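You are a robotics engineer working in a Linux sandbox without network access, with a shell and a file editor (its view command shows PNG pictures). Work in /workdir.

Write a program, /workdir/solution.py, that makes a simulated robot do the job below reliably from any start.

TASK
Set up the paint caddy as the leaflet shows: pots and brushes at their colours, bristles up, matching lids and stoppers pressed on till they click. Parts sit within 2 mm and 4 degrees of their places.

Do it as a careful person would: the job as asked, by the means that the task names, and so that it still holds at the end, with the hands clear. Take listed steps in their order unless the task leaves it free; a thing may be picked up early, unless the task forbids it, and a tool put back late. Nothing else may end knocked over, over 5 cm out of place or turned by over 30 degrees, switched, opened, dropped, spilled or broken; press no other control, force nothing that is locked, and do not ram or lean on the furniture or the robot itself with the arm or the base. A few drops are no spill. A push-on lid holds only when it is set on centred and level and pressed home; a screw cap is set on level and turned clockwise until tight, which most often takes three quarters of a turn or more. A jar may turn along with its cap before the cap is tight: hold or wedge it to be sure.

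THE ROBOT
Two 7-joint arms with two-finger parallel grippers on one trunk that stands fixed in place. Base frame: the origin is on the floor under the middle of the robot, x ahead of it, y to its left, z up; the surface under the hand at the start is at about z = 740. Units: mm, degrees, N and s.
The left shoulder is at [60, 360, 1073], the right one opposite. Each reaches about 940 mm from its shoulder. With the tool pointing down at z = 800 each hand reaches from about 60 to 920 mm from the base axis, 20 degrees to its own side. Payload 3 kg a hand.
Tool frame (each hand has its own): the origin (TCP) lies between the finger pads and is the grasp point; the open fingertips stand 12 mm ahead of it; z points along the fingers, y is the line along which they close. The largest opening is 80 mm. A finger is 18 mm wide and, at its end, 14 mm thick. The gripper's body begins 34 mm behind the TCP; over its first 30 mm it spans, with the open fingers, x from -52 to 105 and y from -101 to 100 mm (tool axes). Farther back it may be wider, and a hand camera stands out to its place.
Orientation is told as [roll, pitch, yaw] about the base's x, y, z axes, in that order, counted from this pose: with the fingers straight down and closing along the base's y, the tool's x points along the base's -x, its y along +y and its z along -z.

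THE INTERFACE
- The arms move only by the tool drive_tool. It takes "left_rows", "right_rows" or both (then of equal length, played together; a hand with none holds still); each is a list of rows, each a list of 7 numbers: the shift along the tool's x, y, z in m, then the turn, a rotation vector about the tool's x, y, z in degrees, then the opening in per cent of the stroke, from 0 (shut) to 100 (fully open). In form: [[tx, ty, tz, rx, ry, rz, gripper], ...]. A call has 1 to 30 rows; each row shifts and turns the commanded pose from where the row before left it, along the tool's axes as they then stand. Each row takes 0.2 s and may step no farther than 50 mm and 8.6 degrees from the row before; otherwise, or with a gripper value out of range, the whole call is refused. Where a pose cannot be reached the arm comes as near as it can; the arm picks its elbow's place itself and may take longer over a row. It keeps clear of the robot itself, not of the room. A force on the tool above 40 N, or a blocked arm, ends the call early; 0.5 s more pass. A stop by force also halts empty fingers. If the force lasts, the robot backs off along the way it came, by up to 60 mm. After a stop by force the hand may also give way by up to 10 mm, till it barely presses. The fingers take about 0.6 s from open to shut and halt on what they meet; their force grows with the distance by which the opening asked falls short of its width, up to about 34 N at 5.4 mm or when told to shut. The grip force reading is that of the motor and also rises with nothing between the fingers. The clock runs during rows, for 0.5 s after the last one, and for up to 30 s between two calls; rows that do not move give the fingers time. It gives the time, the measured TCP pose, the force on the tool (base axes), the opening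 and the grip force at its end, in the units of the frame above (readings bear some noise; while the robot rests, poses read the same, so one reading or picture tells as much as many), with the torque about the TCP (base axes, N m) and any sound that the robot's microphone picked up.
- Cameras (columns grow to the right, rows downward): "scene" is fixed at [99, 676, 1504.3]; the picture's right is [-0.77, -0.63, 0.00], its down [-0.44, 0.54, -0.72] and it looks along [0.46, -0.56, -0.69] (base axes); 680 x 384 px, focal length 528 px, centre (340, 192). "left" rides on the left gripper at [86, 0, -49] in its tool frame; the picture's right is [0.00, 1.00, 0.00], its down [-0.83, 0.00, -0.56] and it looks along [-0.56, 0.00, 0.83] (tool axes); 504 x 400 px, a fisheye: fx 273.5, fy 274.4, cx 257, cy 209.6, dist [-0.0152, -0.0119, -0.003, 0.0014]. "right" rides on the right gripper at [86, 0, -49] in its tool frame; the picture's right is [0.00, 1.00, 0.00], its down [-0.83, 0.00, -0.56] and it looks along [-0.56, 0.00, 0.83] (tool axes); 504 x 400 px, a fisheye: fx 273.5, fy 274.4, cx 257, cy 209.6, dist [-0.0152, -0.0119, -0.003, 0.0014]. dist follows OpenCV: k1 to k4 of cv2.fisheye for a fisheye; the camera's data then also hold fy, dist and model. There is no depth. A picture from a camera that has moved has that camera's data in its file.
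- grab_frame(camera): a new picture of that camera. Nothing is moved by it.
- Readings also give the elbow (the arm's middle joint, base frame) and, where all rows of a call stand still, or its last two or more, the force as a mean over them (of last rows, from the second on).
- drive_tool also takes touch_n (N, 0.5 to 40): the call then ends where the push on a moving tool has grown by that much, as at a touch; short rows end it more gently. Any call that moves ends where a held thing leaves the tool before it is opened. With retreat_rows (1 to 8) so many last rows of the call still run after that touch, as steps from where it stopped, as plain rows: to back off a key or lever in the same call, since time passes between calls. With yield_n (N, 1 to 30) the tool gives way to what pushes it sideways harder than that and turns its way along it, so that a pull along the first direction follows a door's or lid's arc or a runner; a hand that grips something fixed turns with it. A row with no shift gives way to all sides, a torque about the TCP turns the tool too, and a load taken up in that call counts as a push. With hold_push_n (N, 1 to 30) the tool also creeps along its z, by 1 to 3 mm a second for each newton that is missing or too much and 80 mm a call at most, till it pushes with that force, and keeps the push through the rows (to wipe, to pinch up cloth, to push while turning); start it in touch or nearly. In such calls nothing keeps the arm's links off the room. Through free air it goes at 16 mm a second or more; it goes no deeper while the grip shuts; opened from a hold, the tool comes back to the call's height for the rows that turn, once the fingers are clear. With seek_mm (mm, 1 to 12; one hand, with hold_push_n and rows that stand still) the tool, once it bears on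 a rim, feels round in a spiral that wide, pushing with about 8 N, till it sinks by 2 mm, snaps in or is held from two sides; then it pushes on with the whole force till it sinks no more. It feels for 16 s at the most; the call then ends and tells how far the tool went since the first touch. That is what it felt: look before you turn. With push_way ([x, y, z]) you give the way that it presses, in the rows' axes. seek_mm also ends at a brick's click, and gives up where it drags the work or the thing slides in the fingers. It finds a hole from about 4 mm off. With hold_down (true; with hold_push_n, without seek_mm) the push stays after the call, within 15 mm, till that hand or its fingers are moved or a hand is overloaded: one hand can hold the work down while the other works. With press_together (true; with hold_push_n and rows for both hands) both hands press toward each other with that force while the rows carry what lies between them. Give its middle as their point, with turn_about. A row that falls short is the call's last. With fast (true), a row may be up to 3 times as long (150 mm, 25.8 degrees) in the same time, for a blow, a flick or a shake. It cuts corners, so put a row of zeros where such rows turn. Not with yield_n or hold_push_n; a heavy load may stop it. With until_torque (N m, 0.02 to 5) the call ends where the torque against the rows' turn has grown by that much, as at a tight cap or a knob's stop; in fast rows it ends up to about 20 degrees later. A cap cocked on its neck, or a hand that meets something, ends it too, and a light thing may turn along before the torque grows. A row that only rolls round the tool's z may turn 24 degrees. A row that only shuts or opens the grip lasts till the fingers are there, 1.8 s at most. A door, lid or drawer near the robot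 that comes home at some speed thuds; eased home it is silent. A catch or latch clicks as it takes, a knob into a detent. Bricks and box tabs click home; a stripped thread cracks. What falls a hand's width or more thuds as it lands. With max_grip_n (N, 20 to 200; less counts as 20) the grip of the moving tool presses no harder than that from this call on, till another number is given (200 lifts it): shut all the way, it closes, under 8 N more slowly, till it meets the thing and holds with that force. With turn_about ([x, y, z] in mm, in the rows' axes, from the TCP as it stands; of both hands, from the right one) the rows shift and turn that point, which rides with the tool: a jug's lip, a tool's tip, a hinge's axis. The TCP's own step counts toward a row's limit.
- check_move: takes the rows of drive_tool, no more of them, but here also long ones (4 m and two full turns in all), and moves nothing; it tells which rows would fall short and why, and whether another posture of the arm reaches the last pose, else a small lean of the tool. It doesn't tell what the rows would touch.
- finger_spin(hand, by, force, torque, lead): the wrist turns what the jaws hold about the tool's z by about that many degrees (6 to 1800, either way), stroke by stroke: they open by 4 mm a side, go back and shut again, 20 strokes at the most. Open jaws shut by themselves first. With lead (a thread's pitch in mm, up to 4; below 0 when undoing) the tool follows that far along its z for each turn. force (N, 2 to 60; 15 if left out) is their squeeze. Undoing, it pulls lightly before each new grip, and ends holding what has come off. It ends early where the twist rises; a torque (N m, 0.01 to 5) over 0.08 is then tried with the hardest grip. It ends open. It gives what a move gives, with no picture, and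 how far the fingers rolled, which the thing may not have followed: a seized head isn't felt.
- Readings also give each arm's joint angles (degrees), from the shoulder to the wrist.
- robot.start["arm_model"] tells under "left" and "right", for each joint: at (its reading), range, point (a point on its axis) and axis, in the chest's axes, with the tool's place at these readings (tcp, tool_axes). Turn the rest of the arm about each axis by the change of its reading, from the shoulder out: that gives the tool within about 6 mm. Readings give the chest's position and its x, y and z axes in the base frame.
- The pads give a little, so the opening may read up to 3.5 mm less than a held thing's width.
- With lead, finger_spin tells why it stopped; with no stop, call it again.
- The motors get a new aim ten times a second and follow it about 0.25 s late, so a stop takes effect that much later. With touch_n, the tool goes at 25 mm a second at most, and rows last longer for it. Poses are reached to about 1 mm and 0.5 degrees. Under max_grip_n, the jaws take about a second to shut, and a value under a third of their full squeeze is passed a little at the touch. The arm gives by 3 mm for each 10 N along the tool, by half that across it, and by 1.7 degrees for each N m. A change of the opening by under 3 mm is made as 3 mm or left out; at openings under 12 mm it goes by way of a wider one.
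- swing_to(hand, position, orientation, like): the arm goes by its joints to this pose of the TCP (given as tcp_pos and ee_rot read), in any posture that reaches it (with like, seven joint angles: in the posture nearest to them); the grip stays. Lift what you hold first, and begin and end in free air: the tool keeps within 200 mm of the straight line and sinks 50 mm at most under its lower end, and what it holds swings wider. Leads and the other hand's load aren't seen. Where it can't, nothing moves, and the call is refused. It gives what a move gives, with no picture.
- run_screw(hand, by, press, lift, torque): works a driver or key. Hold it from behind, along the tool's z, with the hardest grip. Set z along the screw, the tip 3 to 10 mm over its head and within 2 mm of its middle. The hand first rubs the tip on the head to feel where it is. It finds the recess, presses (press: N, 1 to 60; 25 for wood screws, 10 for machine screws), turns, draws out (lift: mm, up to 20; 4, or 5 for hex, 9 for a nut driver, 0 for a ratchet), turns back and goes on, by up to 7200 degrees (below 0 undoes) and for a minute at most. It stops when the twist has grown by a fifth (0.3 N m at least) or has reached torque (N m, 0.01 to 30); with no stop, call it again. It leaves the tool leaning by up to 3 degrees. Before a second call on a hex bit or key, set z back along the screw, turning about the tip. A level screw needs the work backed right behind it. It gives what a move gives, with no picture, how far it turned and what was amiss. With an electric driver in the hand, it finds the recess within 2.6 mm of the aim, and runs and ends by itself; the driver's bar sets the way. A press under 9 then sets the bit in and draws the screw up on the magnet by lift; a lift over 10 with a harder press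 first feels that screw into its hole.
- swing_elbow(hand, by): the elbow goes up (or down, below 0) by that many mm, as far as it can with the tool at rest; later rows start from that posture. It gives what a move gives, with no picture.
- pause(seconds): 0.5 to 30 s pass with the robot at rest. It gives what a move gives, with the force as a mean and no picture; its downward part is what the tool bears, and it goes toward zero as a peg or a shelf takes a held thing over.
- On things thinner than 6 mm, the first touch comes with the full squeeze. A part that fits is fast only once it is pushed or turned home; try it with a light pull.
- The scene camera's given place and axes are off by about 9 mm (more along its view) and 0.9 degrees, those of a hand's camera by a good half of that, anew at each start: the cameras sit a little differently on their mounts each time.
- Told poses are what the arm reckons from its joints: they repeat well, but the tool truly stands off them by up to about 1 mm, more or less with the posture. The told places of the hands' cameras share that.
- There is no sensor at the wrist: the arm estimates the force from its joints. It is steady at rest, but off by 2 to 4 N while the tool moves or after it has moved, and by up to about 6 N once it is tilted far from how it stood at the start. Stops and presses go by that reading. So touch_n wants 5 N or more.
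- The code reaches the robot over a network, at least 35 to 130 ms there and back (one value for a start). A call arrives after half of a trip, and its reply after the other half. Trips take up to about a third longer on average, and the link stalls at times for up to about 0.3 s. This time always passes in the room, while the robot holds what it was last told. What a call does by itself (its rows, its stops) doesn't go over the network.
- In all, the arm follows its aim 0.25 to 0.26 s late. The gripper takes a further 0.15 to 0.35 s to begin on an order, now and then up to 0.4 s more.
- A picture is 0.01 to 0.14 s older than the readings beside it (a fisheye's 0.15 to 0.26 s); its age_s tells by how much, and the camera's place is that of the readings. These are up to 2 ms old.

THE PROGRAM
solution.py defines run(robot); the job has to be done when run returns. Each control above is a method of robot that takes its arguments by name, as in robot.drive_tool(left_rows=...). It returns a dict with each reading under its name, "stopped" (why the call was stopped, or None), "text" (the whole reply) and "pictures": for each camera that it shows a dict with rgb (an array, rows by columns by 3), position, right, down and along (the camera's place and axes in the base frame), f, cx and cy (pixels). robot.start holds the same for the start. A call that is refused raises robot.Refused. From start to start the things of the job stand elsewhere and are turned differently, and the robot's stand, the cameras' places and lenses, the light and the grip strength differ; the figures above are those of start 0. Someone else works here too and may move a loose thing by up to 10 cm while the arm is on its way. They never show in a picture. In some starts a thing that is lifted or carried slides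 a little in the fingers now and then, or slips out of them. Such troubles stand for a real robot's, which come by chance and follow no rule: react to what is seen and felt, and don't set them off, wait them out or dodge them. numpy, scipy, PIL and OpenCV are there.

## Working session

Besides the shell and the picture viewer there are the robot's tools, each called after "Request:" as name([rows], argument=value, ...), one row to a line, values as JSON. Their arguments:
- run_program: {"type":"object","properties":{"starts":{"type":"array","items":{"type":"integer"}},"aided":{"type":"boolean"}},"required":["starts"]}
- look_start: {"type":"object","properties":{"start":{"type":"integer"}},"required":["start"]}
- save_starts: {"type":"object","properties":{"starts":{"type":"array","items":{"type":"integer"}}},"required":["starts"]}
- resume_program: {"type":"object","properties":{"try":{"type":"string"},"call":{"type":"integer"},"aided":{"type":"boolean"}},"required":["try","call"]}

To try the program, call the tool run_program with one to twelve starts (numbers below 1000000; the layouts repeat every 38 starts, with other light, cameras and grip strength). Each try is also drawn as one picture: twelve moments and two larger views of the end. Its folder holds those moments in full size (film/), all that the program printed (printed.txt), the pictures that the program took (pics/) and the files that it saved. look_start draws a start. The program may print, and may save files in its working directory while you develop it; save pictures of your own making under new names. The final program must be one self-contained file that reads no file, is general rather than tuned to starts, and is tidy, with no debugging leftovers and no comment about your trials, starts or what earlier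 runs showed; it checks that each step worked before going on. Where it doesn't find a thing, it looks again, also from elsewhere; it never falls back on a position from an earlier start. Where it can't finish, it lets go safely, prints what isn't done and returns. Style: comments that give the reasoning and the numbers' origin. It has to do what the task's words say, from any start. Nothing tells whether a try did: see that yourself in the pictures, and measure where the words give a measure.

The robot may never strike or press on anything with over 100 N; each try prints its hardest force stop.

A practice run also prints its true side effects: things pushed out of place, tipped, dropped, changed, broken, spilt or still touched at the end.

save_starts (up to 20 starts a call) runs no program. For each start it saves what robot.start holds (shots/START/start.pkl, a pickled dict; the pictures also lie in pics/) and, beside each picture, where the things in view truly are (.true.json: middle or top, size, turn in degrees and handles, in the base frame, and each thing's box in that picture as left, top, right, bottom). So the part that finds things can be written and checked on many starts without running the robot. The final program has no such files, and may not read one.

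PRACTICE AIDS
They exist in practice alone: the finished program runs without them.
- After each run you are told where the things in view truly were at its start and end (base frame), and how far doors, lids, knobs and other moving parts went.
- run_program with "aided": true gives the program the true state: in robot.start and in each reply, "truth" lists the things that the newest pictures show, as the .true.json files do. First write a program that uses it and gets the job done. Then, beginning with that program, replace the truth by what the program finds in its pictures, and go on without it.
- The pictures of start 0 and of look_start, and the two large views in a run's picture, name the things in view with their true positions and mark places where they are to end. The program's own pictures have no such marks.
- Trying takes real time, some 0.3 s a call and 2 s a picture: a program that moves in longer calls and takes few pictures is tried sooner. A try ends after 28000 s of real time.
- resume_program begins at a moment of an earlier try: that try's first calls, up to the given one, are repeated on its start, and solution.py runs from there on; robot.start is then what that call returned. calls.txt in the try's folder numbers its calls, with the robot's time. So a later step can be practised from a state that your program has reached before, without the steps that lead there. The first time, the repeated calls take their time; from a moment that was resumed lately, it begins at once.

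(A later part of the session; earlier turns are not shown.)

```bash
cd /workdir; cat src/f_job.py
```

```text
# --------------------------------------------------------------------------------------------------- job

TRIES = 4                   # troubles with one part before the next one has its turn
STEPS = 16                  # steps in one such turn; a part takes two to five when all goes well
ROUNDS = 3                  # turns that each part gets within its step of the leaflet
OBLIQUE = (-30, -15)        # pitches of the tool at which its camera sees upright things from the side
PRESSES = (28.0, 36.0)      # push fits take up to about 25 N; the robot stops by itself at 40


class Job:
    def __init__(self, robot):
        self.robot = robot
        self.readings = dict(robot.start)
        self.arms = {hand: Arm(robot, hand, self.readings) for hand in HANDS}
        self.scene = Scene()
        self.planner = Planner(self.scene, self.arms)
        self.leaning = []                           # brushes that are in their holes, but not upright

    # ---- moving and looking

    def try_travel(self, arm, goal):
        """Through free air to a pose, if there is a way; the other arm makes room unless it holds out a part."""
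        other = self.planner.other(arm)
        if not other.load:
            self.park(other)
        path = self.planner.path(arm, goal)
        if path is None:
            self.park(arm)
            path = self.planner.path(arm, goal)
        if path:
            arm.move(*path)
        return bool(path)

    def travel(self, arm, goal):
        if not self.try_travel(arm, goal):
            raise Trouble(f"the {arm.name} arm finds no way")

    def park(self, arm):
        if np.linalg.norm(arm.pose.p - arm.park.p) > 30:
            path = self.planner.path(arm, arm.park)
            if path is None:                        # high over everything, the joints may go their own way
                arm.move(arm.pose.moved(max(1060 - arm.pose.p[2], 0) * UP))
            else:
                arm.move(*path)
        arm.reset_posture()

    def view(self, arm, picture):
        carried = [a.load.at(a.load.pose) for a in self.arms.values() if a.load]
        return View(arm.camera, picture["rgb"], arm.pose, arm.solids()[:2] + self.planner.other(arm).solids(), carried)

    def look(self, arm):
        return self.view(arm, self.robot.grab_frame(camera=arm.name)["pictures"][arm.name])

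    def look_at(self, point, distance, arm=None, **wishes):
        """A view of the point as a list, which is empty if no hand can get one."""
        arms = [arm] if arm else [a for a in self.arms.values() if a.load] or self.arms.values()
        options = [option for a in arms for option in self.planner.viewpoints(a, point, distance, **wishes)]
        for _, arm, tool in sorted(options, key=lambda option: option[0])[:4]:
            if self.try_travel(arm, tool):
                return [self.look(arm)]
        return []

    def look_around(self, point, distance, count=2, **wishes):
        views = []
        for _ in range(count):
            views += self.look_at(point, distance, unlike=[view.eye.z for view in views], **wishes)
        return views

    def sweep(self, around):
        """Pairs of views of `around`, and then of the whole table, the nearest spots first."""
        # From 320 mm a picture takes in over 400 mm of the table, so the views of these spots overlap.
        spots = [(x, y, MAT_Z) for x in (350, 560, 760) for y in (-400, -170, 60, 290, 520)]
        for spot in sorted(np.array([(*around[:2], MAT_Z)] + spots), key=lambda s: np.linalg.norm(s - around)):
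            yield self.look_around(spot, 320)

    # ---- finding things

    def find_caddy(self, views, around):
        for views in itertools.chain([views], self.sweep(around)):
            matches = [search_caddy(view, MAT_Z + CADDY_SIZE[2]) for view in views]
            score, pose = max(matches, key=lambda match: match[0], default=(0, None))
            if score > 0.27:                        # 1 is all eight rings in full colour; over two have to show
                return pose
        raise Trouble("the caddy is nowhere to be seen")

    def measure_caddy(self):
        """Find the caddy anew after it has been moved."""
        scene = self.scene
        views = self.look_around(scene.caddy.pose.p, 280, 3)
        guesses = itertools.chain([scene.caddy.pose], (search_caddy(view, scene.caddy.pose.p[2])[1] for view in views))
        before = scene.caddy.pose
        for guess in guesses:
            scene.set_caddy(guess)
            for spans in ([10, 8, 6], [4, 2, 1]):
                seen = Caddy(scene.caddy.pose)
                agree = fit(seen, views, scene.solids(scene.caddy), spans, [15, 15, 4, 3, 3, 5])
                scene.set_caddy(seen.pose)
            if agree > GOOD_FIT:
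                scene.notice_changes(views)
                return
        scene.set_caddy(before)
        raise Trouble("the caddy cannot be made out")

    def calibrate(self, views):
        """Find the caddy and fit it and both cameras' mounts to views from all round; returns those views."""
        scene = self.scene
        between_hands = np.mean([arm.pose.p for arm in self.arms.values()], 0)
        caddy = scene.caddy = Caddy(self.find_caddy(views, between_hands))
        # Till they are measured, the leaflets are taken to stand right behind the caddy.
        scene.leaflet_x = caddy.pose.place(caddy.skin(400))[:, 0].max() + 20
        views = []
        for arm in self.arms.values():
            # A camera's shift and turn on its mount only come apart if the views differ in way and distance.
            for along, distance in ((0, 300), (60, 230), (-60, 230), (0, 210), (-80, 260), (80, 260)):
                unlike = [view.eye.z for view in views if view.camera is arm.camera]
                views += self.look_at(caddy.pose.place((0, along, 0)), distance, arm, unlike=unlike, variety=45.0)
                if len(views) == 1:
                    caddy.pose = self.find_caddy(views, caddy.pose.p)
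        for spans in ([10, 8, 6], [4, 3], [2, 1.5, 1]):
            fit(caddy, views, [], spans, [20, 20, 5, 3, 3, 5], calibrate=True)
        return views

    def survey(self):
        """Calibrate on the caddy, then find the leaflets, the parts and the bare table."""
        scene = self.scene
        first = views = [self.view(arm, self.robot.start["pictures"][arm.name]) for arm in self.arms.values()]
        for _ in range(3):                          # the views disagree if the caddy was moved between them
            views = self.calibrate(views[-2:])
            if sum(scene.confirms(scene.caddy, view) for view in views) >= max(len(views) - 1, 8):
                break
            for arm in self.arms.values():
                arm.camera.mount = CAMERA_MOUNT
        else:
            raise Trouble("the views of the caddy do not agree")
        scene.leaflet_x = search_leaflets(first + views, scene.leaflet_x - 20)
        # The views of the caddy take in the table's near half; these add the strip before the leaflets.
        for y, arm in ((-200, "right"), (-50, "right"), (200, "left"), (380, "left")):
            views += self.look_at(np.array([scene.leaflet_x - 130, y, MAT_Z]), 300, self.arms[arm])
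        scene.notice_changes(first + views)
        scene.map_table(first + views)
        for part in scene.parts:                    # a part that has not been seen could be run into
            if part.pose is None:
                self.find(part)

    def find(self, part):
        for views in self.sweep(part.last_seen if part.last_seen is not None else self.scene.caddy.pose.p):
            self.scene.notice_changes(views)
            self.scene.map_table(views)
            if part.pose:
                return True
        return False

    # ---- handling a part

    def close_on(self, arm, part):
        """Shut the jaws and check by their opening that they hold the part; returns how it sits in them."""
        arm.grip(0)
        hold = centred(arm.pose.inverse() @ part.pose)
        height = hold.local(PAD_MIDDLE * UP)[2]
        widths = [2 * r for r0, r1, h0, h1 in part.cones if h0 - 10 < height < h1 + 10 for r in (r0, r1)]
        if not min(widths) - 4 < arm.width < max(widths) + 2.5:             # the pads give by up to 3.5 mm
            arm.grip(OPENING[part.kind])
            arm.move(arm.pose.moved(-STAND_OFF * arm.pose.z), step=15.0)
            raise Trouble("the jaws did not meet it")
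        return hold

    def approach(self, arm, tool, way):
        """Feel the way to a grip against `way`; the later legs take out the error of the first."""
        for back, gain in ((14, 1.0), (6, 0.6), (0, 0.4)):
            for force in (8.0, 12.0):               # the force reading drifts by some newtons, so ask twice
                error = tool.p + back * way - arm.pose.p
                stopped = arm.feel(gain * error + (1 - gain) * (error @ way) * way, force, step=10.0)
                if not stopped:
                    break
            if stopped and np.linalg.norm(arm.pose.p - tool.p) > 4:
                arm.move(arm.pose.moved(STAND_OFF * way), step=15.0)
                raise Trouble("the fingers met something on their way")
        if stopped:
            arm.move(arm.pose.moved(1.0 * way))

    def shove(self, part):
        """Push a part that lies too close to something to be gripped into the open; it has to be sought anew."""
        shoves = self.planner.shoves(part)
        if shoves:
            _, arm, tool, shift = min(shoves, key=lambda shove: shove[0])
            arm.grip(0)
            self.travel(arm, tool.moved(STAND_OFF * UP))
            self.approach(arm, tool, UP)
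            arm.feel(shift, 10.0)                   # a part slides with under 1 N, so this much means a jam
            part.last_seen, part.pose = part.middle + arm.pose.p - tool.p, None
            arm.move(arm.pose.moved(-8 * unit(shift)), arm.pose.moved(STAND_OFF * UP - 8 * unit(shift)), step=15.0)

    def take_up(self, part, may_relay):
        """Look at the part from two sides, grip it and lift it; returns the step that is to follow."""
        scene = self.scene
        plan = self.planner.pick(part, may_relay)
        if not plan:                                # perhaps it, or a neighbour, does not lie as it seemed to
            views = self.look_around(part.middle, 200, 3)
            scene.measure(part, views)
            scene.map_table(views)
            if part.pose and not self.planner.pick(part, may_relay=True):
                self.shove(part)
            raise Trouble("no hand has the reach and the room for it")
        arm, grip, tool, step = plan
        if abs(arm.joints[2]) > 50:                 # the elbow has wandered far to one side
            self.park(arm)
        arm.grip(OPENING[part.kind])
        believed = part.at(part.pose)
        above = tool.moved(STAND_OFF * way_up(part))
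        views = []
        if part.kind in HOLLOW_AT and abs(part.pose.z[2]) < 0.8:    # it has fallen over: see its ends from the side
            views = self.look_around(part.middle, 220, 3, variety=60.0, pitches=OBLIQUE)
        views += self.look_at(part.middle, 200, arm, unlike=[(above @ CAMERA_MOUNT).z, -UP], variety=45.0)
        self.travel(arm, above)
        views.append(self.look(arm))
        scene.measure(part, views)
        # A small change only shifts the grip; after a larger one the reach and the room have to be planned anew.
        if part.pose is None or np.linalg.norm(part.middle - believed.middle) > 15 \
                or degrees_between(part.pose.z, believed.pose.z) > 15:
            raise Trouble("it is not where it was")
        if scene.is_gone(scene.caddy, views[-1:]):
            self.measure_caddy()
            raise Trouble("the caddy has been moved")
        tool, way = aligned(tool, grip.hold, part.pose), way_up(part)
        if self.planner.room([tool], arm.opening, [part])[0] < 0:
            raise Trouble("there is less room round it than it seemed")
        arm.move(tool.moved(STAND_OFF * way))
        self.approach(arm, tool, way)
        part.hold, arm.load = self.close_on(arm, part), part
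        part.placing = grip.placing
        arm.move(arm.pose.moved(35 * way), step=12.0)
        return step

    def let_go(self, arm, way):
        """Ease off, open, and draw back along `way`."""
        part = arm.load
        for _ in range(3):
            if arm.force @ way > 7:                 # more than the reading's own error
                arm.move(arm.pose.moved(GIVE * (arm.force @ way) * way))
        arm.load = part.hold = None
        arm.grip(OPENING[part.kind])
        arm.move(arm.pose.moved((STAND_OFF + 20) * way), step=15.0)

    def measure_hold(self, arm, views, with_care=False):
        """See how the part sits in the fingers, as it may have slid or swung; returns the views that tell.

        The hand's own camera can only bear out what is believed, as a slide runs much along its line of sight.
        A doubt is settled by the other hand's camera, from the side.
        """
        part, x = arm.load, arm.pose.R[:, 0]
        if with_care or not self.scene.confirm_hold(part, arm.pose, views):
            views = views + self.look_at(part.pose.place(part.painted[-1][3] / 2 * UP), 280, self.planner.other(arm),
                                         unlike=[x - UP, -x - UP, -part.pose.z], variety=50.0, pitches=OBLIQUE)
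            if not self.scene.refit_hold(part, arm.pose, views):
                raise Trouble("it does not sit in the fingers as it should")
        return views

    def hand_over(self, giver, onward):
        """Pass the part to the other hand, which takes it by a grip that suits what is to follow."""
        part, taker = giver.load, self.planner.other(giver)
        cost, grip, give, take = self.planner.meeting(giver, part, self.planner.takeovers(part, part.hold, onward))
        if np.isinf(cost):
            raise Trouble("the hands find no way to pass it")
        self.travel(giver, give)
        taker.grip(OPENING[part.kind])
        self.travel(taker, take.moved(-STAND_OFF * take.z))
        views = self.measure_hold(giver, [self.look(giver), self.look(taker)])
        take = aligned(take, grip.hold, part.pose)
        if len(views) > 2:                          # the taker has been away for a look
            self.travel(taker, take.moved(-STAND_OFF * take.z))
        taker.move(take.moved(-0.6 * STAND_OFF * take.z))
        self.approach(taker, take, -take.z)
        part.hold = self.close_on(taker, part)
        giver.load, taker.load, part.placing = None, part, grip.placing
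        giver.grip(OPENING[part.kind])
        giver.move(giver.pose.moved(-STAND_OFF * giver.pose.z), step=20.0)
        self.park(giver)

    def set_down(self, arm):
        """Leave the part on a free spot of the table, where either hand can take it anew."""
        part, other = arm.load, self.planner.other(arm)
        grip = Grip(part.hold, part.placing)
        _, tool = self.planner.set_downs(arm, part, [grip])[grip]
        if tool is None:                            # as with a brush that is held upright
            self.hand_over(arm, self.planner.set_downs(other, part, grips(part.kind)))
            return
        self.travel(arm, tool.moved(35 * UP))
        if not arm.feel(tool.p + 8 * UP - arm.pose.p, 6.0):
            arm.feel(-16 * UP, 6.0, step=1.2)       # the table is hard: any faster, and the touch is a knock
        self.let_go(arm, UP)

    def abandon(self, arm):
        """The last resort: lower the part as it is held, on a free spot if there is a way to one, and let go."""
        part, spot = arm.load, self.scene.free_spot(arm.load)
        with self.reported(part):
            if spot is not None:
                self.travel(arm, arm.pose.moved(spot + (part.extent + 60) * UP - part.middle))
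        with self.reported(part):
            arm.feel((TABLE_Z - 5 - part.pose.place(part.skin())[:, 2].min()) * UP, 6.0)
            self.let_go(arm, UP)
        part.last_seen, part.pose, part.hold, arm.load = arm.pose.p, None, None, None
        arm.grip(FULL_OPENING)

    def hover(self, arm, with_care):
        """Bring the part over its place and measure it and the caddy there; returns the tool's pose at the seat."""
        part, scene = arm.load, self.scene
        grip = Grip(part.hold, True)
        for last_try in (False, True):
            _, tool = self.planner.seatings(arm, part, [grip])[grip]
            if tool is None:
                raise Trouble("the hand cannot bring it to its place")
            self.travel(arm, tool.moved((ENTRY[part.kind] + HOVER[part.kind]) * scene.caddy.pose.z))
            # The hand's own camera sees an upright brush end-on, and cannot tell its swing from its slide.
            views = self.measure_hold(arm, [self.look(arm)], with_care or part.kind == "brush")
            self.park(self.planner.other(arm))
            if scene.track_caddy(views) > (0.35 if last_try else 0.6):
                return tool
            self.measure_caddy()
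        raise Trouble("the caddy cannot be made out")

    def insert(self, arm, with_care):
        """Feel the part into its place; press a lid or a stopper till it clicks."""
        part, scene = arm.load, self.scene
        entry, push_fit = ENTRY[part.kind], part.kind in ("lid", "stopper")
        tool = self.hover(arm, with_care)
        seat = scene.caddy.seat(part)

        def short():
            """How far the part still stands over its seat."""
            return (part.pose.p - seat.p) @ seat.z

        arm.clicked = False
        arm.move(aligned(tool, part.hold, seat).moved((entry + 24) * seat.z), step=20.0)
        # The joints stick by up to a millimetre, so full corrections would overshoot; shrinking ones settle.
        for gap, gain in ((14, 0.7), (8, 0.5), (3, 0.4)):
            aside = seat.p + short() * seat.z - part.pose.p
            if arm.feel(gain * aside - (short() - entry - gap) * seat.z):
                break
        # A brush is not pushed against its hole's floor: that rocks a caddy which lies across the mat's edge.
        beyond = -1 if part.kind == "brush" else 6
        arm.feel(-(short() + beyond) * seat.z, 7.0, step=3.0)
        if short() > 3 and (push_fit or short() < entry - 8):       # a chamfer or a tight hole takes a little more
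            arm.feel(-(short() + beyond) * seat.z, 11.0, step=3.0)
        if short() > entry / 2:                     # it stands on the rim
            arm.seek(-seat.z, 10.0)
        for force in PRESSES:
            if push_fit and short() < entry / 2 + 1 and not arm.clicked:
                # A touch counts from the push that is there already, so ease off first.
                arm.move(arm.pose.moved(GIVE * max(arm.force @ seat.z, 0) * seat.z))
                arm.feel(-(short() + 12 + GIVE * force) * seat.z, force, step=2.0)
        if not (arm.clicked if push_fit else short() < entry / 3):
            arm.move(arm.pose.moved((entry + 35) * seat.z), step=10.0)
            raise Trouble("it did not go home")
        self.let_go(arm, seat.z)
        part.home, part.pose = True, seat
        self.check([part], [self.look(arm)])

    def check(self, parts, views):
        """See that parts that were put in are still there; a doubt has to hold up in two more views."""
        scene = self.scene
        if scene.track_caddy(views) < 0.35:
            self.measure_caddy()
        for part in parts:
            if part.home and scene.is_amiss(part, views):
                more = self.look_around(part.middle, 250, pitches=OBLIQUE)
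                scene.track_caddy(more)
                if scene.is_amiss(part, more):
                    print(f"{part}: it is not in its place")
                    part.home, part.last_seen = False, part.middle
                    if scene.refit(part, more) < GOOD_FIT:
                        scene.search(part, more)

    def straighten(self, brush, lean):
        """Stroke a brush that leans toward `lean` upright with the side of the shut fingers.

        It has 3 degrees of play in its hole, and on a slope it leans on the lower rim. Pushed on to the upper
        rim, 4.5 mm past upright, it levers its foot to the lower wall, and then rests along the hole.
        """
        axis = brush.pose.z
        way = unit(np.cross(axis, np.cross(lean * (1, 1, 0), axis)))
        past = np.clip(4.5 * degrees_between(axis, UP) - 3, 0, 4.5)             # none on a level caddy
        strokes = self.planner.strokes(brush, way)
        if not strokes:
            raise Trouble("no hand can get beside it")
        _, arm, tool = min(strokes, key=lambda stroke: stroke[0])
        beside = tool.moved(STROKE * way)
        arm.grip(0)
        self.travel(arm, beside.moved(STAND_OFF * axis))
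        self.approach(arm, beside, axis)
        arm.move(tool.moved(-past * way), step=1.5)
        arm.move(tool.moved(7 * way), step=1.5)     # slowly, so that it follows the finger and does not rock
        arm.move(beside.moved(STAND_OFF * axis), step=15.0)

    # ---- the whole job

    @contextlib.contextmanager
    def reported(self, subject):
        """Tell of a trouble instead of ending on it."""
        try:
            yield
        except (Trouble, self.robot.Refused) as trouble:
            print(f"{subject}: {trouble}")

    def holder(self):
        """The arm that holds a part, if any; shut jaws show that it has slipped out."""
        for arm in self.arms.values():
            part = arm.load
            if part and arm.width < 2 * min(min(cone[:2]) for cone in part.cones) - 4:
                print(f"{part}: it has slipped out of the fingers")
                part.last_seen = arm.pose.p
                arm.load = part.hold = part.pose = None
                arm.grip(OPENING[part.kind])
        return next((arm for arm in self.arms.values() if arm.load), None)

    def finish(self, part):
        """Bring one part home, step by step; after a trouble, go on from wherever that has left it."""
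        troubles = relays = in_hand = 0
        step = None
        for _ in range(STEPS):
            arm = self.holder()
            if part.home or (in_hand >= TRIES if arm else troubles >= TRIES):
                break
            try:
                if arm is None:
                    if part.pose is None and not self.find(part):
                        print(f"{part}: it is nowhere to be seen")
                        return
                    part.last_seen, in_hand = part.middle, 0
                    step = self.take_up(part, may_relay=relays < 2)
                elif step == "relay" or in_hand >= 2:
                    relays += 1
                    self.set_down(arm)
                elif part.placing:
                    self.insert(arm, with_care=in_hand > 0)
                else:
                    self.hand_over(arm, self.planner.seatings(self.planner.other(arm), part, grips(part.kind)))
            except (Trouble, self.robot.Refused) as trouble:
                print(f"{part}: {trouble}")
                troubles, in_hand = troubles + 1, in_hand + 1
                self.readings.update(self.robot.pause(seconds=1.0))     # emptied jaws shut, a fallen part rests
        if self.holder():
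            self.abandon(self.holder())

    def due(self, kind):
        """The parts of this step that are not home and have what they sit on, in a good order."""
        scene = self.scene
        base = {"lid": "pot", "stopper": "lid", "brush": None, "pot": None}[kind]
        parts = [part for part in scene.parts
                 if part.kind == kind and not part.home and (not base or scene.part(base, part.colour).home)]
        if kind == "brush" and scene.rack:          # a standing brush would be in the way of a hand at the rack
            rack = np.mean([piece.middle for piece in scene.rack], 0)
            parts.sort(key=lambda part: -np.linalg.norm(scene.caddy.seat(part).p - rack))
        return parts

    def last_look(self):
        """Check all parts from four sides, and stand leaning brushes up; returns those that still lean."""
        scene, caddy = self.scene, self.scene.caddy
        # A lean is seen only to about 1 mm, so on a sloping caddy every brush gets a stroke.
        leaning = {part: caddy.pose.z for part in scene.parts
                   if part.kind == "brush" and part.home and degrees_between(caddy.pose.z, UP) > 1}
        for _ in range(ROUNDS):
            for brush, lean in leaning.items():
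                with self.reported(brush):
                    self.straighten(brush, lean)
            for arm in self.arms.values():
                arm.grip(FULL_OPENING)
            views = []
            for along in (-HOLE_PITCH, -HOLE_PITCH, HOLE_PITCH, HOLE_PITCH):
                views += self.look_at(caddy.pose.place((0, along, 50)), 300, variety=50.0, pitches=OBLIQUE,
                                      unlike=[view.eye.z for view in views[-2:]])
            self.check(scene.parts, views)
            leaning = scene.leaning(views)
            if not leaning:
                break
        return list(leaning)

    def work(self):
        """The leaflet's steps in their order, then a last look; what that finds amiss is done once more."""
        for _ in range(2):
            for kind, _ in itertools.product(KINDS, range(ROUNDS)):
                for part in self.due(kind):
                    self.finish(part)
            with self.reported("the last look"):
                self.leaning = self.last_look()
            if all(part.home for part in self.scene.parts):
                break


def run(robot):
    job = Job(robot)
    with job.reported("the job"):
        job.survey()
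        job.work()
    for arm in job.arms.values():
        with job.reported(f"the {arm.name} arm"):
            job.park(arm)
    undone = [str(part) for part in job.scene.parts if not part.home] + [f"{brush} leans" for brush in job.leaning]
    print("Not done: " + ", ".join(undone) if undone else "The caddy is set up.")
```

```bash
cd /workdir; cat src/a_geometry.py; cat dev/t28.py dev/sc_hard.py dev/rp.py dev/mk.sh dev/ed.py
```

```text
"""Set up the paint caddy in the leaflet's order: pots, lids, stoppers, brushes.

Outline
  1. Find the caddy by its coloured rings and use it as a target to calibrate both hand cameras.
  2. Find each part by fitting its outline, and map the bare table and the leaflets' foot line.
  3. For each part: look again, grip it, pass it to the other hand if it has to be turned or is out of
     reach, measure how it sits in the fingers, feel it into its place, and check it there by sight.
Units are mm, N and radians unless a name says degrees; places are in the base frame.
"""
import contextlib
import copy
import functools
import itertools

import cv2
import numpy as np
from scipy.spatial.transform import Rotation

HANDS = ("left", "right")
OTHER = {"left": "right", "right": "left"}
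SIDE = {"left": 1, "right": -1}
COLOURS = ("blue", "green", "yellow", "red")      # order of the rings along the caddy, as in the leaflet
KINDS = ("pot", "lid", "stopper", "brush")        # steps 2 to 5 of the leaflet
UP = np.array([0.0, 0.0, 1.0])
TABLE_Z = 740.0                                   # from the robot's description
MAT_Z = TABLE_Z + 6.0                             # the work mat is 6 mm thick

# Parts as stacks of cones (radius below, radius above, from, to), the foot at 0; measured in side views.
PROFILES = {
    "pot": [(23.1, 23.95, 0, 1.5), (23.95, 25.7, 1.5, 58)],
    "lid": [(28.65, 28.35, 0, 14.2)],
    "stopper": [(8.7, 9.3, 0, 8), (13.2, 13.2, 8, 10.5), (7.15, 7.15, 10.5, 23)],
    "brush": [(4.3, 6.4, 0, 4), (6.4, 6.4, 4, 80), (6.4, 5.4, 80, 100), (5.6, 5.6, 100, 121), (6.2, 5.0, 121, 143)],
}
# The ways in which a part can rest, as degrees between its axis and the vertical; they follow from its shape.
RESTING = {"pot": (0, 88, 180), "lid": (0, 90), "stopper": (0, 114, 66, 180), "brush": (90,)}
HOLLOW_AT = {"pot": 58.0, "lid": 0.0}             # the height of a part's hollow end; the other one is closed
HANDLE_CONES = 3                                  # only the brush's handle is coloured; ferrule and bristles follow
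# The caddy's frame: origin in the middle of its top, y along the row of holes; measured in pictures.
CADDY_SIZE = (120.0, 310.0, 30.0)
HOLE_PITCH = 76.0
POT_HOLE = (-16.0, 25.1, 32.0)                    # x, radius of the hole, outer radius of its ring
BRUSH_HOLE = (42.1, 6.5, 13.4)
# Height of each part's foot over the caddy's top when it is home: the holes' depths and the fits' overlaps.
SEAT = {"pot": -22.0, "lid": 24.3, "stopper": 29.5, "brush": -26.5}
GRAZING = np.radians(32)                          # seen flatter than this, the gloss hides the paint's colour
LEAFLET_SLOPE = np.radians(60)                    # the leaflets' easels, measured in a side view


class Trouble(Exception):
    """A step did not work; the caller looks again and tries anew."""


# ---------------------------------------------------------------------------------------------- geometry

def unit(v):
    return v / np.maximum(np.linalg.norm(v, axis=-1, keepdims=True), 1e-12)


def turn(rotvec):
    return Rotation.from_rotvec(rotvec).as_matrix()


def degrees_between(a, b):
    return np.degrees(np.arccos(np.clip(unit(a) @ unit(b), -1, 1)))


def swing(a, b):
    """Rotation vector of the least turn that takes direction a to direction b."""
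    axis = np.cross(a, b)
    if np.linalg.norm(axis) < 1e-9 and a @ b < 0:
        axis = np.cross(a, [0.6, 0.8, 0.0] if abs(a[2]) > 0.5 else UP) * 1e-9
    return unit(axis * 1e6) * np.arctan2(np.linalg.norm(axis), a @ b)


class Pose:
    """A place p and three axes, the columns of R."""

    def __init__(self, p=(0, 0, 0), R=np.eye(3)):
        self.p, self.R = np.array(p, float), np.array(R, float)

    @staticmethod
    def along(p, axis):
        return Pose(p, turn(swing(UP, unit(np.asarray(axis, float)))))

    @property
    def z(self):
        return self.R[:, 2]

    def __matmul__(self, other):
        return Pose(self.place(other.p), self.R @ other.R)

    def inverse(self):
        return Pose(-self.p @ self.R, self.R.T)

    def place(self, points):
        return np.asarray(points) @ self.R.T + self.p

    def local(self, points):
        return (np.asarray(points) - self.p) @ self.R

    def moved(self, shift):
        return Pose(self.p + shift, self.R)

    def nudged(self, shift, rotvec, pivot):
        R = turn(rotvec)
        return Pose(pivot + R @ (self.p - pivot) + shift, R @ self.R)

    def spun(self, angle):
        return Pose(self.p, self.R @ turn([0, 0, angle]))

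    def degrees_to(self, other):
        return np.degrees(np.arccos(np.clip((np.trace(self.R.T @ other.R) - 1) / 2, -1, 1)))


def circle(radius, spacing):
    """Unit vectors round z, so many that they lie `spacing` apart at that radius."""
    a = np.linspace(0, 2 * np.pi, max(12, int(2 * np.pi * radius / spacing)), endpoint=False)
    return np.stack([np.cos(a), np.sin(a), 0 * a], 1)


class Turned:
    """A solid of revolution about its pose's z."""

    def __init__(self, cones, pose, colour=None):
        self.cones, self.pose, self.colour = cones, pose, colour
        self.length = cones[-1][3]
        self.radius = max(max(c[:2]) for c in cones)
        self.extent = np.hypot(self.radius, self.length / 2)

    @property
    def middle(self):
        return self.pose.p + self.pose.z * self.length / 2

    def gap(self, points):
        """Distance of each point from the solid, below zero inside it."""
        q = self.pose.local(points)
        rho, h = np.hypot(q[..., 0], q[..., 1]), q[..., 2]
        best = np.inf
        for r0, r1, h0, h1 in self.cones:
            out, over = rho - np.interp(h, (h0, h1), (r0, r1)), np.maximum(h0 - h, h - h1)
            best = np.minimum(best, np.hypot(out.clip(0), over.clip(0)) + np.maximum(out, over).clip(None, 0))
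        return best

    def depth(self, eye, rays, grow=0.0, cones=None):
        """Roughly how far each ray runs till it meets the solid; inf for a miss."""
        e, d = self.pose.local(eye), rays @ self.pose.R
        rise = np.where(np.abs(d[..., 2]) < 1e-9, 1e-9, d[..., 2])
        flat = np.maximum(d[..., 0] ** 2 + d[..., 1] ** 2, 1e-12)
        nearest = -(d[..., :2] @ e[:2]) / flat
        miss2 = e[:2] @ e[:2] - flat * nearest ** 2
        best = np.full(rise.shape, np.inf)
        for r0, r1, h0, h1 in cones or self.cones:
            ta, tb = (h0 - grow - e[2]) / rise, (h1 + grow - e[2]) / rise
            t0, t1 = np.minimum(ta, tb), np.maximum(ta, tb)
            for t in (t0, t1, np.clip(nearest, t0, t1)):
                r = np.interp(e[2] + t * rise, (h0, h1), (r0, r1)) + grow
                hit = (miss2 + flat * (t - nearest) ** 2 < r * r) & (t > 0)
                entry = np.maximum(t0, nearest - np.sqrt(np.maximum(r * r - miss2, 0) / flat))
                best = np.where(hit, np.minimum(best, entry), best)
        return best

    def skin(self, spacing=5.0):
        rings = [circle(r, spacing) * r + h * UP for r0, r1, h0, h1 in self.cones
                 for r, h in np.linspace((r0, h0), (r1, h1), int((h1 - h0) / spacing) + 2)]
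        return np.vstack(rings)


class Part(Turned):
    def __init__(self, kind, colour, pose=None):
        super().__init__(PROFILES[kind], pose, colour)
        self.kind = kind
        self.painted = self.cones[:HANDLE_CONES] if kind == "brush" else self.cones
        self.hold = None        # its pose in the tool frame while a hand holds it
        self.placing = False    # held so that it can be put in
        self.home = False       # put in its place
        self.last_seen = None   # where to begin looking if it gets lost

    def __str__(self):
        return f"{self.colour} {self.kind}"

    def at(self, pose):
        return Part(self.kind, self.colour, pose)

    def turned_over(self):
        """The pose in which the coloured stretch fills the same place, with its ends swapped."""
        return self.pose @ Pose(self.painted[-1][3] * UP, turn([0, np.pi, 0]))

    def outline(self, eye):
        """Points on the edge of the coloured silhouette, their outward normals, and the colour's index."""
        e = self.pose.local(eye)
        points, normals = [], []
        for cone in self.painted:
            r0, r1, h0, h1 = cone
            limit = r0 + (r1 - r0) / (h1 - h0) * (e[2] - h0)        # the cone's radius at the eye's height
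            ring = circle(r1, 1.5)
            facing = ring @ e > limit
            P, T = [], []
            for r, h, cap_facing in ((r0, h0, e[2] < h0), (r1, h1, e[2] > h1)):
                rim = ring[facing != cap_facing]
                P.append(rim * r + h * UP)
                T.append(np.cross(UP, rim))
            if abs(limit) < np.hypot(*e[:2]) and h1 - h0 > 4:
                for sign in (1, -1):
                    a = np.arctan2(e[1], e[0]) + sign * np.arccos(limit / np.hypot(*e[:2]))
                    out = np.array([np.cos(a), np.sin(a), 0])
                    line = np.linspace(out * r0 + h0 * UP, out * r1 + h1 * UP, int((h1 - h0) / 1.5) + 2)[1:-1]
                    P.append(line)
                    T.append(np.tile(line[-1] - line[0], (len(line), 1)))
            P, T = np.vstack(P), np.vstack(T)
            n = unit(np.cross(T, P - e))
            n *= np.sign(np.sum(n * (P - (h0 + h1) / 2 * UP), 1))[:, None]
            # Keep what has no more of the part just outside it.
            free = np.isinf(self.depth(eye, unit(P + 0.6 * n - e) @ self.pose.R.T))
            if self.kind == "brush":
                free &= np.abs(unit(P - e)[:, 2]) < np.cos(GRAZING)
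            points.append(P[free])
            normals.append(n[free])
        points = np.vstack(points)
        return self.pose.place(points), np.vstack(normals) @ self.pose.R.T, \
            np.full(len(points), COLOURS.index(self.colour))


class Boxes:
    """A solid made of boxes, each (x0, x1, y0, y1, z0, z1) in its pose's frame."""
    colour = None

    def __init__(self, boxes, pose):
        boxes = np.array(boxes, float)
        self.low, self.high, self.pose = boxes[:, 0::2], boxes[:, 1::2], pose
        self.extent = np.linalg.norm(self.high.max(0) - self.low.min(0)) / 2

    @property
    def middle(self):
        return self.pose.place((self.high.max(0) + self.low.min(0)) / 2)

    def gap(self, points):
        q = self.pose.local(points)[..., None, :]
        d = np.maximum(self.low - q, q - self.high)
        return (np.linalg.norm(d.clip(0), axis=-1) + d.max(-1).clip(None, 0)).min(-1)

    def depth(self, eye, rays, grow=0.0):
        e, d = self.pose.local(eye), rays @ self.pose.R
        d = np.where(np.abs(d) < 1e-9, 1e-9, d)
        best = np.full(d.shape[:-1], np.inf)
        for low, high in zip(self.low - grow, self.high + grow):
            ta, tb = (low - e) / d, (high - e) / d
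            t0, t1 = np.minimum(ta, tb).max(-1), np.maximum(ta, tb).min(-1)
            best = np.where((t0 < t1) & (t0 > 0), np.minimum(best, t0), best)
        return best

    def skin(self, spacing):
        faces = []
        for low, high in zip(self.low, self.high):
            axes = [np.linspace(a, b, int(np.ceil((b - a) / spacing)) + 1) for a, b in zip(low, high)]
            grid = np.stack(np.meshgrid(*axes, indexing="ij"), -1).reshape(-1, 3)
            faces.append(grid[((grid == low) | (grid == high)).any(1)])
        return np.vstack(faces)


class Caddy(Boxes):
    def __init__(self, pose):
        x, y, z = CADDY_SIZE
        super().__init__([(-x / 2, x / 2, -y / 2, y / 2, -z, 0)], pose)

    @staticmethod
    def hole(colour, spec):
        return np.array([spec[0], (COLOURS.index(colour) - 1.5) * HOLE_PITCH, 0.0])

    def seat(self, part):
        """The pose of that part when it is home."""
        spec = BRUSH_HOLE if part.kind == "brush" else POT_HOLE
        return self.pose @ Pose(self.hole(part.colour, spec) + SEAT[part.kind] * UP)

    def buries(self, points):
        """Whether any of these points lies well within the wood, rather than outside it or in a hole."""
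        q = self.pose.local(points[self.gap(points) < -3])
        for colour, spec in itertools.product(COLOURS, (POT_HOLE, BRUSH_HOLE)):
            q = q[np.linalg.norm((q - self.hole(colour, spec))[:, :2], axis=1) > spec[1] + 4]
        return len(q) > 0

    def rings(self):
        return [Turned([(spec[2], spec[2], 0, 0.1)], self.pose @ Pose(self.hole(colour, spec)), colour)
                for colour in COLOURS for spec in (POT_HOLE, BRUSH_HOLE)]

    def outline(self, eye):
        """Both edges of each ring; the normals point away from the paint."""
        points, normals, paints = [], [], []
        for colour, spec in itertools.product(COLOURS, (POT_HOLE, BRUSH_HOLE)):
            for radius, sign in ((spec[1], -1), (spec[2], 1)):
                out = circle(radius, 2.5)
                P = self.pose.place(self.hole(colour, spec) + radius * out)
                out = out @ self.pose.R.T
                n = unit(np.cross(np.cross(self.pose.z, out), P - eye))
                points.append(P)
                normals.append(n * sign * np.sign(np.sum(n * out, 1))[:, None])
                paints.append(np.full(len(P), COLOURS.index(colour)))
        steep = unit(eye - np.vstack(points)) @ self.pose.z > np.sin(GRAZING)
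        return np.vstack(points)[steep], np.vstack(normals)[steep], np.concatenate(paints)[steep]


# The hand in its tool frame, from the robot's description and side views of it.
FINGERTIP = 12.0            # the fingertips stand this far ahead of the TCP
PAD_MIDDLE = 3.0            # the pads run from -5.5 to 12
HAND_BODY = [(-13, 13, -101, 101, -46, -34), (-22, 22, -102, 102, -100, -46), (-32, 32, -45, 45, -107, -52),
             (-52, -22, -18, 18, -87, -45)]
CAMERA_BODY = [(66, 90, -16, 16, -80, -50), (86, 108, -16, 16, -88, -44), (30, 70, -7, 7, -102, -68)]
WRIST_BODY = [(-45, 45, -45, 45, -290, -107), (-75, 75, -75, 75, -145, -110)]
CAMERA_MOUNT = Pose((86, 0, -49), Rotation.from_matrix(
    np.array([[0, 1, 0], [-0.827, 0, -0.562], [-0.562, 0, 0.827]]).T).as_matrix())


def finger_boxes(opening):
    """Each finger: the pad with its steel, the slanting shank, and the root."""
    w = opening / 2
    spans = ((9, w, w + 15, -6, FINGERTIP), (9.5, w + 8, w + 22, -16, -6), (11, w + 10, w + 28, -34, -16))
    return [(-x, x, *sorted((s * y0, s * y1)), z0, z1) for x, y0, y1, z0, z1 in spans for s in (1, -1)]
exec(open('rp.py').read())
for r,n in (('028_start39',762),('028_start41',787),('028_start206',772)):
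    job,V,log=restore(r,n); s=job.scene; pl=job.planner; p=s.part('brush','yellow')
    W=pl.ways_out(p); print(r,s.caddy.pose.local(p.middle),[(round(c,1),(w@s.caddy.pose.R).round().tolist()[:2]) for c,w in W if abs(unit(w)@p.pose.z)>0.9])
    skin,points=p.pose.place(p.skin()),hand_skin(0.0)[0]
    for c,shift in W:
        way,side=unit(shift),unit(np.cross(UP,shift))
        if abs(way@p.pose.z)<0.99: continue
        floor=max(s.floor(np.linspace(skin-40*way,skin+shift,12)).max(),skin[:,2].min()); out=[]
        for k,x in enumerate((side,-side)):
          for lean in (0,15,-15,30,-30):
            row=[]
            for aside in (0,6,-6,9,-9):
                R=turn(np.radians(lean)*way)@np.stack([x,np.cross(-UP,x),-UP],1)
                back=np.max((p.middle-skin)@way)+30; h=max(floor+3,skin[:,2].max()-38)-(points@R[2]).min()
                tool=Pose((p.middle-back*way+aside*side)*(1,1,0)+h*UP,R)
                st=[tool.moved(q*(shift+15*way)) for q in np.linspace(0,1,6)]
                row.append((round(float(pl.room([tool],0.0)[0]),1),round(float(pl.room(st,0.0,[p]).min()),1)))
            if max(min(x) for x in row)>-2: print('   x',k,'lean',lean,row)
        break

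def _scenario(robot):
    job = Job(robot); job.survey(); s = job.scene; pl = job.planner
    def up(kind, colour):
        part = s.part(kind, colour)
        for _ in range(4):
            if job.holder(): break
            with job.reported("the staging"):
                if part.pose or job.find(part): job.take_up(part, False)
        return part, job.holder()
    def forget(part): part.last_seen = part.middle if part.pose else part.last_seen; part.pose = None
    def drop(kind, colour, local, axis):
        part, arm = up(kind, colour)
        best = (np.inf, None)
        for sign, h in itertools.product((1, -1) if kind == "brush" else (1,), (14, 22, 30, 40)):
            z = s.caddy.pose.R @ axis * sign
            pose = Pose.along(s.caddy.pose.place((*local, h)) - z * part.length / 2, z); g = Grip(part.hold, False)
            c, t = pl.stances(arm, part, pose, [g])[g]; best = min(best, (c / 20 + h, t), key=lambda b: b[0])
        job.travel(arm, best[1].moved(30 * UP)); arm.move(best[1]); job.let_go(arm, UP); forget(part); job.find(part)
        print("the dropped", part, s.caddy.pose.local(part.middle) if part.pose else None, _true(part) if part.pose else "")
    def lay(kind, colour, tilt):
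        saved = SET_DOWN[kind]; SET_DOWN[kind] = {tilt: 0}
        part, arm = up(kind, colour)
        for _ in range(3):
            with job.reported("the staging"):
                if job.holder(): job.set_down(job.holder())
        SET_DOWN[kind] = saved
        if job.holder(): job.abandon(job.holder())
        forget(part); job.find(part)
        print("the laid", part, np.round(part.pose.z, 2).tolist() if part.pose else None, _true(part) if part.pose else "")
    for step in (lambda: drop("brush", "yellow", (-68, 50), np.array([0, 1., 0])), lambda: drop("stopper", "blue", (-74, -100), UP),
                 lambda: lay("lid", "red", 180), lambda: lay("pot", "green", 180), lambda: lay("pot", "blue", 88)):
        with job.reported("the staging"): step()
    print("the staging is over")
    job.work()
    for arm in job.arms.values(): job.park(arm)
    print("Not done:", [str(p) for p in s.parts if not p.home], [str(b) for b in job.leaning])
_run = _scenario
_after(Planner, "shoves", lambda s, r, t, part: print("the shoves", part, part.middle, part.pose.z, len(r), "cpu %.1f" % t, [(round(b[0], 1), b[1].name, b[3]) for b in sorted(r, key=lambda b: b[0])[:1]]))
# replay helpers
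import pickle,glob,sys,time,json,os
exec(''.join(open(f).read() for f in sorted(glob.glob('/workdir/src/*.py'))))
_o=open('/workdir/dev/off.py').read(); exec(_o[_o.index('np.set_printoptions'):])
NAMES = {"pot": "non-spill pot", "lid": "funnel lid", "stopper": "pot stopper", "brush": "chubby brush"}
def rundir(r): return glob.glob(f'/workdir/runs/{r}')[0]
def load(r,ncal=12,calibrate=True):
    """job with calibrated cameras, views by call number"""
    log=pickle.load(open(rundir(r)+'/log.pk','rb'))
    class Rb: start=log[0][2]
    job=Job(Rb); rd=job.arms['left'].readings; V={}; TR={}
    first=[job.view(a,Rb.start['pictures'][a.name]) for a in job.arms.values()]
    for n,(name,k,rep) in enumerate(log):
        if name=='grab_frame': V[n]=job.view(job.arms[k['camera']],rep['pictures'][k['camera']]); V[n].truth=rep.get('truth'); V[n].hand=k['camera']; V[n].state=dict(rd)
        elif name!='check_move' and not isinstance(rep,str): rd.update(rep)
    vs=list(V.values())[:ncal]
    if calibrate:
        cad=job.scene.caddy=Caddy(max((search_caddy(v,776) for v in vs[:2]),key=lambda m:m[0])[1])
        for sp in ([10,8,6],[4,3],[2,1.5,1]): fit(cad,vs,[],sp,[20,20,5,3,3,5],calibrate=True)
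    job.first=first
    return job,V,log

def restore(r,upto):
    """job in the state of the last snapshot up to that call, and the views till then"""
    log=pickle.load(open(rundir(r)+'/log.pk','rb')); S=pickle.load(open(rundir(r)+'/snaps.pk','rb'))
    class Rb: start=log[0][2]
    job=Job(Rb); rd=job.readings; s=job.scene; V={}
    P=lambda x: None if x is None else Pose(*x)
    job.first=[job.view(a,Rb.start['pictures'][a.name]) for a in job.arms.values()]
    for n,(name,k,rep) in enumerate(log[:upto+1]):
        if name not in('check_move','grab_frame') and not isinstance(rep,str): rd.update(rep)
        if n in S:
            d=S[n]; s.caddy=Caddy(P(d['caddy'])) if d['caddy'] else None; s.leaflet_x=d['leaflet']; s.rack=[Boxes(RACK,P(x)) for x in d['rack']]
            s.bare=np.unpackbits(d['bare'])[:s.bare.size].reshape(s.bare.shape)>0
            for p,(a,b,c,e) in zip(s.parts,d['parts']): p.pose,p.hold,p.home,p.placing=P(a),P(b),c,e
            for h,a in job.arms.items(): a.camera.mount=P(d['mounts'][h]); a.opening=d['openings'][h]; a.load=None if d['loads'][h] is None else s.parts[d['loads'][h]]
        if name=='grab_frame': V[n]=job.view(job.arms[k['camera']],rep['pictures'][k['camera']]); V[n].truth=rep.get('truth'); V[n].hand=k['camera']
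    return job,V,log
def crops(views,p,others=(),sc=4,size=300):
    return [draw(v,[p],others,sc,size) for v in views]+[cv2.getRectSubPix(draw(v,[],(),sc),(size,size),tuple(map(float,(v.pixels(p.middle)+.5)*sc))) for v in views]
def nearest(V,point,n=5,upto=1e9,since=0): return sorted((k for k in V if since<=k<=upto and V[k].sees(np.array([point],float)).all()),key=lambda k:np.linalg.norm(V[k].eye.p-point))[:n]
#!/bin/bash
cd /workdir; cat src/*.py dev/dbg.py "$@" > solution.py; python -m py_compile solution.py
def sub(path, old, new, count=1):
    path='/workdir/'+path
    s=open(path).read()
    assert s.count(old)>=1, (path, old)
    open(path,'w').write(s.replace(old,new,count))
def between(path, a, b, new):
    path='/workdir/'+path
    s=open(path).read(); i=s.index(a); j=s.index(b,i+1) if b else len(s)
    open(path,'w').write(s[:i]+new+s[j:])
```

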